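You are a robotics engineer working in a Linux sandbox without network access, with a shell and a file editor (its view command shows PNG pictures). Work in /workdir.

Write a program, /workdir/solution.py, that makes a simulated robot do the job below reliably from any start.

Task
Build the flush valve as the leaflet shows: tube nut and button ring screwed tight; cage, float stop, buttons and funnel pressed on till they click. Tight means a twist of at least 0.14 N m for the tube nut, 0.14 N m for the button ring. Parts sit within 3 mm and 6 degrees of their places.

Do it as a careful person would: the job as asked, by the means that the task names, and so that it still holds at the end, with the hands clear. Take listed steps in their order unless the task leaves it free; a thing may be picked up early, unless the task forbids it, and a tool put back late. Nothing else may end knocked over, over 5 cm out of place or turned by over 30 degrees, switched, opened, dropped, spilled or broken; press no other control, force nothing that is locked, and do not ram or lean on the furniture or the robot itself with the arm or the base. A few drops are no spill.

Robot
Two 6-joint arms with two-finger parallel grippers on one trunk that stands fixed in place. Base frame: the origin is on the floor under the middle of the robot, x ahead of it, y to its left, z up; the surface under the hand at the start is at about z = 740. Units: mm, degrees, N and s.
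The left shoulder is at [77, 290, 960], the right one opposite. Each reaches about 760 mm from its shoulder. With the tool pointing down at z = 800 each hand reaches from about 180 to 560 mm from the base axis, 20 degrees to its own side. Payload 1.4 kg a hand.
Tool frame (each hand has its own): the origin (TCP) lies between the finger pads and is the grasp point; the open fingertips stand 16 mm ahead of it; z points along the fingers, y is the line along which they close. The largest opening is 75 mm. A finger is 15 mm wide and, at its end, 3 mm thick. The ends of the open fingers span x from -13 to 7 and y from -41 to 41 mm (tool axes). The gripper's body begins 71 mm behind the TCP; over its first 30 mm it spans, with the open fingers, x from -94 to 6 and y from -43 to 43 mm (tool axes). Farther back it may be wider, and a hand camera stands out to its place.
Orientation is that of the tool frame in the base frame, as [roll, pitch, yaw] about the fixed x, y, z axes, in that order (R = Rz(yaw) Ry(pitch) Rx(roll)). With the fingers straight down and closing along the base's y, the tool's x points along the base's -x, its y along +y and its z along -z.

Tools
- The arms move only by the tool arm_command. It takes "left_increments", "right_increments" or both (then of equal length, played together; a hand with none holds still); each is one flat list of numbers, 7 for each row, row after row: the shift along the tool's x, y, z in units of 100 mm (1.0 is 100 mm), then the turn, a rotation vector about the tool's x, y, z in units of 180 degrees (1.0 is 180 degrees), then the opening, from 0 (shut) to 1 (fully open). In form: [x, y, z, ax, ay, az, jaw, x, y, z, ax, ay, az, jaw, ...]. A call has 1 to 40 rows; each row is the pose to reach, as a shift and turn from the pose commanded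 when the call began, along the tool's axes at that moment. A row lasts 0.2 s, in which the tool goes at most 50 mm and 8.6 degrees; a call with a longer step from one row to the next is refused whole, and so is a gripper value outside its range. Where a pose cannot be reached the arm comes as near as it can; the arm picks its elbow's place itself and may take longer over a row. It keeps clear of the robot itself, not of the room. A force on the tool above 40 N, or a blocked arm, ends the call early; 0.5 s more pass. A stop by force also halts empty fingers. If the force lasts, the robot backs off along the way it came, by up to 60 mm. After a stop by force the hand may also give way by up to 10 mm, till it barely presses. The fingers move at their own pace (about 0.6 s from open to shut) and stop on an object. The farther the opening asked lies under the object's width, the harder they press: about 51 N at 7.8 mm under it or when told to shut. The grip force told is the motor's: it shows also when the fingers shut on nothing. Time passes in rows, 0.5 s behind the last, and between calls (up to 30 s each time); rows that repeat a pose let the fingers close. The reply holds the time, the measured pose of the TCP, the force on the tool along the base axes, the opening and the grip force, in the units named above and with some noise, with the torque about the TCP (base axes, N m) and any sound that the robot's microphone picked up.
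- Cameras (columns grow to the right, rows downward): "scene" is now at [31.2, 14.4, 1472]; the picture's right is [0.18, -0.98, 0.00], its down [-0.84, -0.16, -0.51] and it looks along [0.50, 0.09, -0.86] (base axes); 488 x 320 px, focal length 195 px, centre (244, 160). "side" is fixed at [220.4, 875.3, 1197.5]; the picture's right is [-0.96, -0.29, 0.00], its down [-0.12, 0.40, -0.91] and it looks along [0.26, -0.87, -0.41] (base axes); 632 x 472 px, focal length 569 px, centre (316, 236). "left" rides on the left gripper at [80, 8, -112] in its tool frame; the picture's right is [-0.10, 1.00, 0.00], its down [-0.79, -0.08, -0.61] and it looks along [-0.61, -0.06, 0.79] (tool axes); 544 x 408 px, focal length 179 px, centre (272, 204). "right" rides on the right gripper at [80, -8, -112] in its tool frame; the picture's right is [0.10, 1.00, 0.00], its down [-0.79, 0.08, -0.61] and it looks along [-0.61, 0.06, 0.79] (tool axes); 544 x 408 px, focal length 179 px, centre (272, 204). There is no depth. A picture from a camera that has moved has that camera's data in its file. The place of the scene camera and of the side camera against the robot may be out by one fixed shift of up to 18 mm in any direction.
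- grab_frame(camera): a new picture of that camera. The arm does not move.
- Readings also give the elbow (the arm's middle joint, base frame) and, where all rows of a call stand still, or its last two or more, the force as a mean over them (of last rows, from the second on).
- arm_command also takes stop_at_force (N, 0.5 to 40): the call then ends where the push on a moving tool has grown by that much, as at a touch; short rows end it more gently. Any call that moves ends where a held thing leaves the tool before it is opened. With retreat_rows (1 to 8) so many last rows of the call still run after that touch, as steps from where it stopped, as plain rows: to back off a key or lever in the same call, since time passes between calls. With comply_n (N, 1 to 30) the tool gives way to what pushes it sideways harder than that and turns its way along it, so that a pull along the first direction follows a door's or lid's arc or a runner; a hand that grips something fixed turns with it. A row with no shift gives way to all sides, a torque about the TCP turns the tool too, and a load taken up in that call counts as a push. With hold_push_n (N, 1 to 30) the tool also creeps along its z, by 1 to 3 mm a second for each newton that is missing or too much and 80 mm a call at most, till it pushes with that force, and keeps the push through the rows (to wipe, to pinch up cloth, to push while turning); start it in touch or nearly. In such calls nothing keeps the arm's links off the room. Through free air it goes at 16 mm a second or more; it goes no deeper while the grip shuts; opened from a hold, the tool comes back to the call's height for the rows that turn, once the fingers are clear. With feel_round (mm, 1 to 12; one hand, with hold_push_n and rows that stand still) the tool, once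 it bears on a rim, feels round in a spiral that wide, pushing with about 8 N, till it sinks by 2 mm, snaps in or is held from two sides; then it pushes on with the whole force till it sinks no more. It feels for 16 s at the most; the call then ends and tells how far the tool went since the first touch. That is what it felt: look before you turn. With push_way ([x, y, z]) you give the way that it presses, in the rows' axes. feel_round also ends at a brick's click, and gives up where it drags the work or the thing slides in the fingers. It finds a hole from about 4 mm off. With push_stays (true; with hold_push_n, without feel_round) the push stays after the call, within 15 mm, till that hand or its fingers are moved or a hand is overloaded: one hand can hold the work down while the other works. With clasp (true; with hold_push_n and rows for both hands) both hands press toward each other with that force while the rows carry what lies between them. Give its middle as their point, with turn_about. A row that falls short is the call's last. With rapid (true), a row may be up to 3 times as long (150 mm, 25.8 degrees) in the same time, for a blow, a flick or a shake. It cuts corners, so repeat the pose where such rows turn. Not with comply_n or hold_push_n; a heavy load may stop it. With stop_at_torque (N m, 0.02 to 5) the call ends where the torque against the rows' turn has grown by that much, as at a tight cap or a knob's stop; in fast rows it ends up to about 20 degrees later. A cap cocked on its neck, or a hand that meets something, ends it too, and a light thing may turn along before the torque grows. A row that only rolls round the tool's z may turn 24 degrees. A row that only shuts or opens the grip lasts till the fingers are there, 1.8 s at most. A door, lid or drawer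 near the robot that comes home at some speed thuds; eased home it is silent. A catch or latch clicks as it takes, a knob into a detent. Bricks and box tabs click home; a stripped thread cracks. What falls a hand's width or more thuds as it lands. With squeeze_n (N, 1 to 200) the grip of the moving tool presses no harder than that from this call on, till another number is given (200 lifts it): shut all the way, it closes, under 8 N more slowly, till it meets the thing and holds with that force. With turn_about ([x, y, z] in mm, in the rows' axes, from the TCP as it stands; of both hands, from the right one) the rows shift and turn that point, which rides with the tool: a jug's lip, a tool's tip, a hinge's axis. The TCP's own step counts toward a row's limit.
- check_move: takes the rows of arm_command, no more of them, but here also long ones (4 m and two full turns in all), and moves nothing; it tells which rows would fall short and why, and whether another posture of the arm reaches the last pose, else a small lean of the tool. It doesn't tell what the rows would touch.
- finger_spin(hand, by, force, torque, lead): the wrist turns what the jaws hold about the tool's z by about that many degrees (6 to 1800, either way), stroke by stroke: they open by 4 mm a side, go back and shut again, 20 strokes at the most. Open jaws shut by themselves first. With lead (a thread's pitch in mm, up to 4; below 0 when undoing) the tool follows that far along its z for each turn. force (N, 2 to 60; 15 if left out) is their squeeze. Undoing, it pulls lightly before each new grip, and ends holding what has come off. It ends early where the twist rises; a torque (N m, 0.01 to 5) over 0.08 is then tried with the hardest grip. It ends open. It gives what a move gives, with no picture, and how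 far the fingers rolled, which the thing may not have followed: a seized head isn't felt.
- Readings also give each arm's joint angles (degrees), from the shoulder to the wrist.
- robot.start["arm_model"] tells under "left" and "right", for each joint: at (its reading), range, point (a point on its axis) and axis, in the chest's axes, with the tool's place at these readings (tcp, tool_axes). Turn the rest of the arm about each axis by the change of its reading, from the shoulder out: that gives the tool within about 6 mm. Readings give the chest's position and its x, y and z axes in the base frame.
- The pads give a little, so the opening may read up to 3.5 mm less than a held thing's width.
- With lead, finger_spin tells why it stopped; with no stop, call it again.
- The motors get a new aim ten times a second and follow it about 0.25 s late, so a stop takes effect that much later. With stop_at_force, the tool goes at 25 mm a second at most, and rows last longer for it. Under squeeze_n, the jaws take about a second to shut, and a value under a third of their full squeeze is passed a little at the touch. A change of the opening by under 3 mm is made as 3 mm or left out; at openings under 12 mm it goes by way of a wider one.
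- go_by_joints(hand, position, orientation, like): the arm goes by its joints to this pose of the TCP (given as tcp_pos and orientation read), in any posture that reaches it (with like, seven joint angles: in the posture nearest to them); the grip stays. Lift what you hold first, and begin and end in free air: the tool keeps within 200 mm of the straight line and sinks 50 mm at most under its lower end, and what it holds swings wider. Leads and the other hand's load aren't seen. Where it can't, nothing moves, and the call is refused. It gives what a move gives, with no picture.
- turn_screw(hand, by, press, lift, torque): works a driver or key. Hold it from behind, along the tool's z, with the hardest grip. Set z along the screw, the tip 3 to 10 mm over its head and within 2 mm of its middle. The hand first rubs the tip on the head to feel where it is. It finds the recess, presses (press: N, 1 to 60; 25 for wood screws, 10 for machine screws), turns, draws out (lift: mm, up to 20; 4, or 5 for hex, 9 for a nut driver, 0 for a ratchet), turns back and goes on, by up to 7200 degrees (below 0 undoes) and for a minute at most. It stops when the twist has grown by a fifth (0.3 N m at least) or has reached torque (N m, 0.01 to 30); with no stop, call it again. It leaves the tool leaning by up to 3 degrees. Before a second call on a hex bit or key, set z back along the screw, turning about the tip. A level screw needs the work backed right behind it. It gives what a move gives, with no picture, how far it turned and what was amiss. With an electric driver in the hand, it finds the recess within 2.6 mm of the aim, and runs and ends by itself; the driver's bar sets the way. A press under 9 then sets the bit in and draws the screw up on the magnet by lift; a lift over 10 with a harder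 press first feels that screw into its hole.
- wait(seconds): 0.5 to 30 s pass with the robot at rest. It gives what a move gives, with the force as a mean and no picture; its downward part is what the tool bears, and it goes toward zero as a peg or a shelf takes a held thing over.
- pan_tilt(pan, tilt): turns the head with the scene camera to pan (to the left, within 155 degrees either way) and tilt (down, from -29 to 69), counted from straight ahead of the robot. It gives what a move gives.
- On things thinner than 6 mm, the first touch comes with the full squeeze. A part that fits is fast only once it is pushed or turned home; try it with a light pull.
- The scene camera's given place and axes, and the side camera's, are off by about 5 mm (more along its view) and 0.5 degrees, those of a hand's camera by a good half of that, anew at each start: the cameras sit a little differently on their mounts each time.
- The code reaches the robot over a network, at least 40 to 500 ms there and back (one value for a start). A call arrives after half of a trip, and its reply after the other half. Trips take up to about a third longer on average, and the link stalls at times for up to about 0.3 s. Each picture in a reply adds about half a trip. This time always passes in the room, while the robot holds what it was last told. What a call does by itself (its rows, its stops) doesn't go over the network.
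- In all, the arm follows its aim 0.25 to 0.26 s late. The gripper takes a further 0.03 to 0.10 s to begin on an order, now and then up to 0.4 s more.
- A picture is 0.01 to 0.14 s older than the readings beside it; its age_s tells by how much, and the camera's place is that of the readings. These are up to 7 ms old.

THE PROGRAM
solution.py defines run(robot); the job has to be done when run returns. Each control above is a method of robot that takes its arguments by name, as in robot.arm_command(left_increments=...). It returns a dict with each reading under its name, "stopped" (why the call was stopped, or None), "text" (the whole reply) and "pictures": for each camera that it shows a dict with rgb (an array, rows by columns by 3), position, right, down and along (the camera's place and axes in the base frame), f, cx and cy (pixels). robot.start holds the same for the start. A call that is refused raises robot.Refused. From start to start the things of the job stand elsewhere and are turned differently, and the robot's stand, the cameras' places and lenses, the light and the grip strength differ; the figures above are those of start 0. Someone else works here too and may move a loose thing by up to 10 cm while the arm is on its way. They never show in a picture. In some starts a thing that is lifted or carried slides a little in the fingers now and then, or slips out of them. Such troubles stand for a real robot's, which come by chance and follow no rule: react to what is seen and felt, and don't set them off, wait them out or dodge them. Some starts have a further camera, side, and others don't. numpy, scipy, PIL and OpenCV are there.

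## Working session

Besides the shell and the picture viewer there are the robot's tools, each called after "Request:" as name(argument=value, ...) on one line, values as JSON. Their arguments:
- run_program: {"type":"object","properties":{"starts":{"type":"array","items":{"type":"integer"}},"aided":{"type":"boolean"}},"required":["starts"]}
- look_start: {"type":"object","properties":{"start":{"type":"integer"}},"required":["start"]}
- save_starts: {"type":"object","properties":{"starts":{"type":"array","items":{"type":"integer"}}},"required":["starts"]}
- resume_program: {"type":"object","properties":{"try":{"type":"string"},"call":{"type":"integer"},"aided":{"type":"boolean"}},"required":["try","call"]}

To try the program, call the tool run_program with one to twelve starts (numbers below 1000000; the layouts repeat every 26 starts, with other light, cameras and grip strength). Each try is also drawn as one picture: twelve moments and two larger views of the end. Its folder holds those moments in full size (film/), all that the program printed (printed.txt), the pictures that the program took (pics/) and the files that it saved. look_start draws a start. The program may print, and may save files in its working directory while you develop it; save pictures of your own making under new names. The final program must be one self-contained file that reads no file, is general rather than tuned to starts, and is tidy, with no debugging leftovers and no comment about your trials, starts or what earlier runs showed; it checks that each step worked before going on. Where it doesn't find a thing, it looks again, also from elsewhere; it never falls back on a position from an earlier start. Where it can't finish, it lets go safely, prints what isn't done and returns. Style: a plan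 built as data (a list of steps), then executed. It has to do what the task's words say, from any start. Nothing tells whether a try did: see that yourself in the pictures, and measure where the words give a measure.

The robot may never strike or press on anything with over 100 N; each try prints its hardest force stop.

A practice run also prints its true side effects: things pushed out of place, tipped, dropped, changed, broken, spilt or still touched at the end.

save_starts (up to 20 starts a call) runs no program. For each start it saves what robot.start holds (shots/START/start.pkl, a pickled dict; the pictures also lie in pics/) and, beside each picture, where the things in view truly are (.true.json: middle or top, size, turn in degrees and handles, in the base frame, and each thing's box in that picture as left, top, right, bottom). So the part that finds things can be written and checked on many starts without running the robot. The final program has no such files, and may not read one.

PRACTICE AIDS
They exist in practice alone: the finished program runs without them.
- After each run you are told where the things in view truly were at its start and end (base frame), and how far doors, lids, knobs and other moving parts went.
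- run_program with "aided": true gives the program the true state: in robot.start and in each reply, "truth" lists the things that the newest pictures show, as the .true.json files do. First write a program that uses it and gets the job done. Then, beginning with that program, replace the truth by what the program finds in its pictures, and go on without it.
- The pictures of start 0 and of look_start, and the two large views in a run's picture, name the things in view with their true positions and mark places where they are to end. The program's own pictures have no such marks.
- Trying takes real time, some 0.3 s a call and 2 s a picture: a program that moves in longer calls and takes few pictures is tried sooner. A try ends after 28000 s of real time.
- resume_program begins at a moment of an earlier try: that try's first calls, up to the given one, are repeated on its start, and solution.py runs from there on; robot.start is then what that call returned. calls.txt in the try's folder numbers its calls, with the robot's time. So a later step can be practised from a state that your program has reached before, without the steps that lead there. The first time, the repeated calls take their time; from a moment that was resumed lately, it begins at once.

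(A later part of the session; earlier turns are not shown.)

```bash
cd /workdir && cat harness.py exp_all.py fk.sh lg.sh ov.py dv.py build.py; cat tfake.py fake.py
```

```text
"""dev harness: logging, overlays, checkpoints"""
from dv import *
import traceback,functools,tab
KNOWN=tuple([h+'_'+k+':' for h in SIDE for k in 'tcp_pos,orientation,contact_force,mean force,ft_torque,opening,gripper_force,joint angles,elbow'.split(',')]+['time_s','chest ','head pan','stops so far'])
class Logged:
    def __init__(s,robot,n=0): s.r=robot; s.n=n; s.start=robot.start; s.Refused=robot.Refused; s.t=0; s.truth={}; s.last=robot.start
    def __getattr__(s,k):
        if k.startswith('__') or k=='r': raise AttributeError(k)
        f=getattr(s.r,k)
        def g(**a):
            s.n+=1; r=f(**a); s.t=r.get('time_s',s.t); s.last=r
            if r.get('truth'): s.truth={NAME.get(t['name'],t['name']):t for t in r['truth']}
            extra=[l for l in r['text'].split('\n') if l.strip() and not l.startswith(KNOWN) and 'joints allow' not in l and l!=r['stopped']]
            if k!='grab_frame':
                h='left' if 'left_increments' in a or a.get('hand')=='left' else 'right'
                o={x:y for x,y in a.items() if 'incr' not in x}
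                P('    #%d %s %s rows %d'%(s.n,k[:3],h[0],len(a.get(h+'_increments',[]))//7),o or '',ns(r.get(h+'_tcp_pos'),1),'F',ns(r.get(h+'_mean force') or r.get(h+'_contact_force'),0),'M',ns(r.get(h+'_ft_torque'),2),'jaw',r.get(h+'_opening'),ns([r.get(h+'_gripper_force')],0),r['stopped'] or '',' | '.join(extra)[:250])
            return r
        return g
LOG=[None,None]
def ns(v,d): return ' '.join('%.*f'%(d,x) for x in v)
def P(*a):
    if LOG[0] is None: LOG[0]=open('log.txt','w')
    print('%6.1f'%(LOG[1].t if LOG[1] else 0),*a,file=LOG[0],flush=True)
def short(v):
    if isinstance(v,np.ndarray) and v.shape==(4,4): return 'T(%.0f,%.0f,%.0f;yaw %.0f tilt %.0f)'%(*v[:3,3],bearing(v[:2,0]),tilt(v))
    if isinstance(v,Fit): return v.part
    if isinstance(v,Grasp): return 'G(h%g l%g)'%(v.height,v.lean)
    if isinstance(v,(tuple,list)): return '('+','.join(short(x) for x in v)[:150]+')'
    if callable(v) or isinstance(v,dict): return '.'
    if isinstance(v,float): return '%.2f'%v
    return str(v)
def traced(cls,names):
    for n in names:
        if not hasattr(cls,n): continue
        def mk(n,f):
            @functools.wraps(f)
            def g(self,*a,**k):
                t=time.process_time(); P('>',n,*map(short,a)); r=f(self,*a,**k)
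                if r is not None or time.process_time()-t>3: P('<',n,short(r),'cpu %.1f'%(time.process_time()-t))
                return r
            return g
        setattr(cls,n,mk(n,getattr(cls,n)))
TOP=[c for c in vars(core).values() if isinstance(c,type) and issubclass(c,Scene)][-1]
class Dev(TOP):
    focus=None
    def study(self,picture,hand,*doubts):
        t=time.process_time(); before=self.belief.copy(); R=super().study(picture,hand,*doubts); B=self.belief; n=self.robot.n
        os.makedirs('ov',exist_ok=True)
        P('  look',hand[0],'#%d'%n,' '.join('%s%s:%d'%(k[:2],k[-2:],100*q) for k,(e,q) in R.items()),'cpu %.1f'%(time.process_time()-t))
        f=doubts[0][0] if doubts else None
        f=self.focus.part if self.focus and (f=='foot' or f is None) else f
        if f in B:
            extra=''
            if self.focus and self.focus.part==f and norm(self.offset(self.focus)[:2,3])<15:
                O=self.offset(self.focus); extra='seat off %s tilt %s'%(O[:3,3].round(2),deg(O[:2,2]).round(1))
            if B.parent[f] in SIDE: extra+=' in hand %s'%B.local[f][:3,3].round(1)
            P('      ',f,short(B[f]),'moved',(B[f]-before[f])[:3,3].round(1) if f in before else '',extra,'| foot',short(B['foot']) if 'foot' in B else '')
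        pickle.dump(dict(shot=dict(f=picture.focal,cx=picture.centre[0]+.5,cy=picture.centre[1]+.5,rgb=picture.rgb.astype(np.uint8),right=picture.stated[:3,0],down=picture.stated[:3,1],along=picture.stated[:3,2],position=picture.stated[:3,3]),
            hand=hand,focus=f,before=small(before),after=small(B,0),doubts=doubts,openings={h:self.arms.opening(h) for h in SIDE},truth=self.robot.truth,rating={k:q for k,(e,q) in R.items()}),open('ov/%04d.pkl'%n,'wb'))
        return R
    def route(self,hand,goal):
        t=time.process_time(); r=super().route(hand,goal)
        if r is None: P('NOROUTE',hand,'start',why(self,hand,self.arms.joints(hand)),'goal',goal.round(),why(self,hand,goal))
        elif time.process_time()-t>2: P('slow route %.1f'%(time.process_time()-t),len(r))
        return r
    def save(self,tag):
        d={k:v for k,v in vars(self).items() if k not in('robot','arms')}; a={k:v for k,v in vars(self.arms).items() if k!='robot'}; a['reply']={k:v for k,v in a['reply'].items() if k!='pictures'}
        pickle.dump((d,a,self.robot.n),open('ck_%s.pkl'%tag.replace(' ','_'),'wb')); P('== checkpoint',tag,'call',self.robot.n)
def small(B,cov=1):
    B=B.copy(); B.cov=B.cov if cov else None; return B
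traced(Dev,'fit fetch next_move pick put_down move travel watch bring_on press leave screw stroke choose_site close_on park survey search seize hold_foot regrip clear_away recover'.split())
def begin(robot,ck=None):
    if ck:
        d,a,n=pickle.load(open(ck,'rb')); R=Logged(robot,n); LOG[1]=R; S=Dev.__new__(Dev); vars(S).update(d); S.robot=R; S.arms=Arms.__new__(Arms); vars(S.arms).update(a); S.arms.robot=R; return S
    R=Logged(robot); LOG[1]=R; return Dev(R)
def number(): return int(os.getcwd().split('start')[-1])
def quick_start(S,start):
    B=S.belief
    for n,t in tab.truth(start).items():
        if n in NAME: B.put(NAME[n],None,truepose(t),spread([1,1,.1],[.1,.1,1]) if t['tilt']<45 else spread([1,1,.5],[2,2,2]))
    for h in SIDE: P('cal',S.calibrate(h,Picture(S.robot.start['pictures'][h])))
    for h in SIDE: S.travel(h,PARK[h])
    S.robot.pan_tilt(pan=0,tilt=58)
    S.table,leaf,sc=find_furniture(S.frame('scene')); S.fixtures=[(WALLS,S.table),(LEAFLET_ROOM,leaf)]
    for h in SIDE:
        s=SIDE[h]
        for x,y,z,hd,ln in [(300,280,940,-10,0),(400,60,940,-10,25)]:
            S.travel(h,shift(x,y*s,z)@down(hd*s,ln)); pic=S.shoot(h); P('cal',S.calibrate(h,pic),B.local[h+' camera'][:3,3]); S.study(pic,h)
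        S.park(h)
def why(S,hand,q):
    """gap per solid/obstacle"""
    q=np.atleast_2d(q); names=['tips','body','cam']+[n for n in S.parts() if S.root(n)==hand]+['upper','fore','wrist']
    obs=list(zip(['wall','leaflet']+[n for n in S.parts() if not S.root(n)],S.standing()))+[('trunk',(TRUNK,np.eye(4)))]+[('other%d'%k,o) for k,o in enumerate(S.other_arm(hand))]
    out=[]
    for n,(s,T) in zip(names,S.arm_solids(hand,q)):
        for m,o in obs:
            if m=='trunk' and n in('upper','fore','wrist'): continue
            g=clearance(s,T,[o]).min()
            if g<19: out.append('%s-%s %.0f'%(n,m,g))
        if headroom(s,T).min()<19: out.append('%s-table %.0f'%(n,headroom(s,T).min()))
    return out
import sys; sys.path.insert(0,'/workdir')
from harness import *
N=13
def run(robot):
    S=begin(robot); B=S.belief
    try:
        quick_start(S,number())
        hand,S.site=S.choose_site()
        for n in S.crowding(S.site):
            S.move(n,shift(*S.free_spots(n,True)[0])@rests(n)[0])
        S.move('foot',S.site); S.save('foot')
        for fit in PLAN[:N]:
            S.focus=fit; S.fit(fit); S.save(fit.part)
    except Exception: S.save('fail'); P(traceback.format_exc()); print(traceback.format_exc()[-200:])
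#!/bin/bash
# fake runs over layouts
python3 -c "import dv"
printf '%s\n' "$@" | xargs -P2 -I{} sh -c 'python3 tfake.py {} >/dev/null 2>&1'
for s in "$@"; do echo "== $s $(grep -E '< choose_site' /tmp/fk/x_start$s/log.txt | cut -c22-60) $(grep -E '< next_move|> fit|> move|Error|Trouble:|watch False' /tmp/fk/x_start$s/log.txt | sed -E 's/^ *[0-9.]+ //; s/> (fit|move) ([a-z]+ ?[a-z]*).*/|\2/; s/< next_move \((.)[a-z]+,G\(h[0-9.]+ l([-0-9]+)\),[-0-9.]+,(.).*/\1\2\3/; s/N$//' | tr '\n' ' ')"; done
#!/bin/bash
# lg.sh run from to : compact log
sed -n "/$2/,/$3/p" runs/$1/log.txt | sed -E 's/(left|right) joints allow.*//; s/\| foot.*//; s/ cpu [0-9.]+//; s/in hand.*//; s/ +/ /g; s/ T\([^)]*\) moved/ mv/; s/(-?[0-9]+\.[0-9])[0-9]* /\1 /g' | grep -vE '> (fetch|next_move|travel|close_on)|< (fetch|bring_on)' | awk '/^ ?[0-9.]+ look/{printf "%s",$0; getline; if ($0 ~ / mv /) {sub(/^ ?[0-9.]+/,""); print " ::"$0} else {print ""; print}; next} {print}' | cut -c1-${4:-220}
"""ov.py run calls [dots] [size] [radius px] [focus]: crops of looks with the belief drawn in"""
from harness import *
from v1 import grid
def crop(run,n,dots=1,size=400,rad_=None,focus=None):
    d=pickle.load(open('/workdir/runs/%s/ov/%04d.pkl'%(run,n),'rb')); B=d['after']; pic=Picture(d['shot']); C=B[d['hand']+' camera']; f=focus or d['focus']
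    items=[(SHAPES[k],B[k]) for k in SHAPES if k in B]
    if f in B and rad_!=0:
        X=carry(inv(C)@B[f],SHAPES[f].middle); c=pic.project(X); r=rad_ or max(30,1.4*SHAPES[f].radius*pic.focal/X[2])
    else: c=np.array([272,204]); r=272
    x0,y0=[int(np.clip(c[i]-r,0,max(0,pic.extent[i]-2*r))) for i in (0,1)]
    im=overlay(pic,C,items,k=size/(2*r),box=(x0,y0,x0+2*r,y0+2*r),dots=dots,gamma=.8)
    pad=np.zeros((size,size,3),np.uint8); im=im[:size,:size]; pad[:im.shape[0],:im.shape[1]]=im
    cv2.putText(pad,'%d%s'%(n,d['hand'][0]),(4,18),0,.6,(0,255,255),2); return pad
if __name__=='__main__':
    a=sys.argv; ims=[crop(a[1],int(n),*[int(v) for v in a[3:6]],*a[6:]) for n in a[2].split(',')]
    size=ims[0].shape[0]; grid(ims,min(len(ims),1600//size),'/workdir/v/a.png')
"""dev helpers"""
import os
os.environ['OMP_NUM_THREADS']=os.environ['OPENBLAS_NUM_THREADS']='1'
import build
if not os.path.exists('/workdir/core.py') or open('/workdir/core.py').read()!=build.source(): open('/workdir/core.py','w').write(build.source())
from core import *
import core,pickle,time,glob,sys
from mont import mont
np.set_printoptions(precision=2,suppress=True,linewidth=170)
NAME={'valve foot':'foot','overflow tube':'tube','tube nut':'nut','valve seal':'seal','valve piston':'piston','ring float':'ring float','valve cage':'cage','side float':'side float','float stop':'float stop','valve cover':'cover','button ring':'button ring','large flush button':'large button','small flush button':'small button','overflow funnel':'funnel'}
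def readpose(r,h): return pose(Rotation.from_euler('xyz',r[h+'_orientation'],degrees=True).as_matrix(),r[h+'_tcp_pos'])
def truepose(t):
    n=NAME[t['name']]; R=turn('z',t['yaw'])
    if t['tilt']>45: R=R@turn('x',90) if n=='cage' else R@turn('y',-90)
    T=shift(*t['centre'])@R@shift(*-SHAPES[n].middle)
    if t['tilt']<45 and t['foot_top_z'][0]<741: T[2,3]=TABLE
    return T
def overlay(pic,C,items,k=3,box=None,flip=True,gamma=1,dots=True):
    h,w=pic.rgb.shape[:2]; x0,y0,x1,y1=[int(v) for v in (box if box is not None else (0,0,w,h))]; x0,y0=max(0,x0),max(0,y0)
    im=cv2.resize((255*(pic.rgb[y0:y1,x0:x1,::-1]/255)**gamma).astype(np.uint8),None,fx=k,fy=k,interpolation=cv2.INTER_CUBIC).copy()
    for i,(s,T) in enumerate(items):
        e=pic.edges(C,s,T,items[:i]+items[i+1:])
        if e is None or not dots: continue
        for u,o in zip(e.pixels,e.outline): cv2.circle(im,tuple(int(v) for v in (((u-[x0,y0]+.5)*k-.5)*8)),6,(255,0,255) if o else (0,255,0),-1,cv2.LINE_AA,3)
    return im[::-1,::-1].copy() if flip else im
import glob
def source(): return ''.join(open(f).read() for f in sorted(glob.glob('/workdir/src/*.py')))
if __name__=='__main__': open('/workdir/core.py','w').write(source())
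import sys,os
os.makedirs('/tmp/fk/x_start'+sys.argv[1],exist_ok=True); os.chdir('/tmp/fk/x_start'+sys.argv[1]); sys.path.insert(0,'/workdir')
from harness import *
from fake import Fake
import harness,solution
st=int(sys.argv[1])
class F(Fake):
    def pan_tilt(s,**k): return s.r
    def wait(s,**k): return s.r
    def grab_frame(s,camera):
        if camera=='scene':
            if not glob.glob('/workdir/runs/00[89]_start%d/shots.pkl'%st): return {**s.r,'pictures':s.start['pictures']}
            return {**s.r,'pictures':{'scene':[x for x in pickle.load(open(glob.glob('/workdir/runs/00[89]_start%d/shots.pkl'%st)[0],'rb')) if x['cam']=='scene'][0]}}
        return super().grab_frame(camera)
    def arm_command(s,**k):
        r=super().arm_command(**k)
        for h in SIDE:
            if h+'_increments' in k and r[h+'_opening']<.1: r[h+'_opening']=W[0]
        return r
W=[0]
old=Dev.close_on
def co(self,hand,name,grasp,*a): W[0]=grasp.width-1; return old(self,hand,name,grasp,*a)
Dev.close_on=co
def study(self,*a): return {n:(None,.9) for n in self.parts()}
Dev.study=study
Dev.press=lambda *a: True
solution.N=13; solution.run(F(st))
"""kinematic stand-in for the robot, to catch exceptions before a run"""
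from dv import *
class Fake:
    class Refused(Exception): pass
    def __init__(s,start):
        s.start=pickle.load(open(f'/workdir/shots/{start}/start.pkl','rb')); s.r=dict(s.start); s.T={h:readpose(s.r,h) for h in SIDE}; s.t=0
    def arm_command(s,**k):
        for h in SIDE:
            if h+'_increments' in k:
                R=np.reshape(k[h+'_increments'],(-1,7)); assert len(R)<=40; Ts=[np.eye(4)]+[exp(r[:6]*np.repeat([100,np.pi],3)) for r in R]
                for a,b in zip(Ts,Ts[1:]): x=log(inv(a)@b); assert norm(x[:3])<=50 and deg(norm(x[3:]))<=8.6,x
                s.T[h]=s.T[h]@Ts[-1]; s.t+=.2*len(R)+.6
                s.r={**s.r,h+'_tcp_pos':list(s.T[h][:3,3]),h+'_orientation':list(Rotation.from_matrix(s.T[h][:3,:3]).as_euler('xyz',degrees=True)),h+'_opening':R[-1,6]*75,'stopped':None,'time_s':s.t}
        return s.r
    def grab_frame(s,camera):
        p=dict(s.start['pictures'][camera]); p['rgb']=p['rgb']*0+128
        C=s.T[camera]@inv(readpose(s.start,camera))@Picture(p).stated; p.update(position=C[:3,3],right=C[:3,0],down=C[:3,1],along=C[:3,2]); return {**s.r,'pictures':{camera:p}}
```

View /workdir/start0/pics/000_side.png

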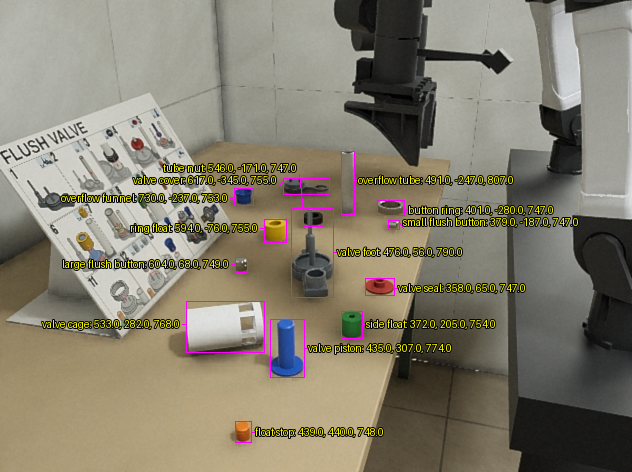

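```bash
cd /workdir && cat t13.py t14.py tab.py; ls runs; ls v | head -50; cat runs/014_start24/printed.txt | head -20; grep -c . runs/014_start24/log.txt; tail -3 runs/014_start24/calls.txt
```

```text
from harness import *
st=int(sys.argv[1]); sh=pickle.load(open(glob.glob('runs/00[89]_start%d/shots.pkl'%st)[0],'rb'))
tr={NAME[n]:t for n,t in tab.truth(st).items() if n in NAME}
table,leaf,sc=find_furniture(Picture([x for x in sh if x['cam']=='scene'][0])); rows=[]
for x in sh:
    if x['cam']=='scene' or x.get('tag')!='survey': continue
    t0=time.process_time(); pic=Picture(x); C=pic.stated; h=x['cam']; T=readpose(x['read'],h)
    screens=[(s,T) for s in gripper(h,75)[:2]]+[(LEAFLET,leaf)]; free=bare(pic,C,screens)
    for n in SHAPES:
        for patch in patches((pic.tint(COLOUR[n])>.5)&free):
            p=pic.on_level(C,patch.mean(0),TABLE+10)
            if (TABLE_HALF-abs((p[:2]-table[:2,3])@table[:2,:2])).min()<-25: continue
            s,P_=sighting(pic,C,n,patch,screens)
            if s>.3:
                m=carry(P_,SHAPES[n].middle); near=min(tr,key=lambda k:norm(m[:2]-tr[k]['centre'][:2])); d=norm(m[:2]-tr[near]['centre'][:2])
                TT=truepose(tr[n]); ang=deg(np.arccos(np.clip(TT[:3,0 if n in KEYED else 2]@P_[:3,0 if n in KEYED else 2],-1,1)))
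                rows.append((st,id(x),n,float(s),near if d<55 else '-',d,ang,norm(m-C[:3,3]),m))
    print('%.1f'%(time.process_time()-t0),end=' ')
pickle.dump(rows,open('/tmp/det%d.pkl'%st,'wb')); print()
from harness import *
rows=sum([pickle.load(open(f,'rb')) for f in glob.glob('/tmp/det*.pkl')],[])
for n in SHAPES:
    R=[r for r in rows if r[2]==n and r[7]<500]
    good=sorted(r[3] for r in R if r[4]==n and (r[6]<25 or n=='small button' and r[6]>155)); wp=sorted([(round(r[3],2),int(r[6])) for r in R if r[4]==n and not(r[6]<25 or n=='small button' and r[6]>155)])[::-1]
    bad=sorted([(round(r[3],2),r[4][:8]) for r in R if r[4]!=n])[::-1]
    print(n,len(good),np.percentile(good,[10,25,50,90]).round(2) if good else '','wrongpose',len(wp),wp[:4],'false',len(bad),bad[:5],[b for b in bad if b[1]=='-'][:2])
import json,glob,pickle,sys
def truth(s):
    T={}
    for f in glob.glob(f'/workdir/shots/{s}/pics/*.true.json'):
        for t in json.load(open(f))['things']:
            T[t['name']]=t
    return T
if __name__=='__main__':
    names=set()
    for s in range(28):
        T=truth(s); names|=set(T)
    for n in sorted(names):
        print(n)
        for s in range(28):
            T=truth(s)
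            t=T.get(n)
            print('  ',s,None if not t else (t['centre'],t['size'],t['yaw'],t['tilt']), end=';' if s%3!=2 else '\n')
        print()
002_start1
004_start1
005_start1
006_start1
007_start1
008_start0
008_start10
008_start3
008_start8
009_start12
009_start13
009_start14
009_start17
009_start19
009_start23
009_start24
009_start28
009_start5
009_start6
010_start5
011_start22
011_start5
012_start11
012_start20
012_start24
013_start11
013_start24
013_start25
013_start7
014_start11
014_start24
014_start25
014_start7
015_start24
016_start24
017_start24
018_start24
a.png
b.png
fit.txt
   ~^^^^^^^^^^^^^
  File "/workdir/core.py", line 1419, in close_on
    raise Trouble('the %s hand does not get round the %s' % (hand, name))
core.Trouble: the left hand does not get round the piston

762
478 819.7 s arm_command
479 820.0 s grab_frame
480 820.6 s grab_frame
```

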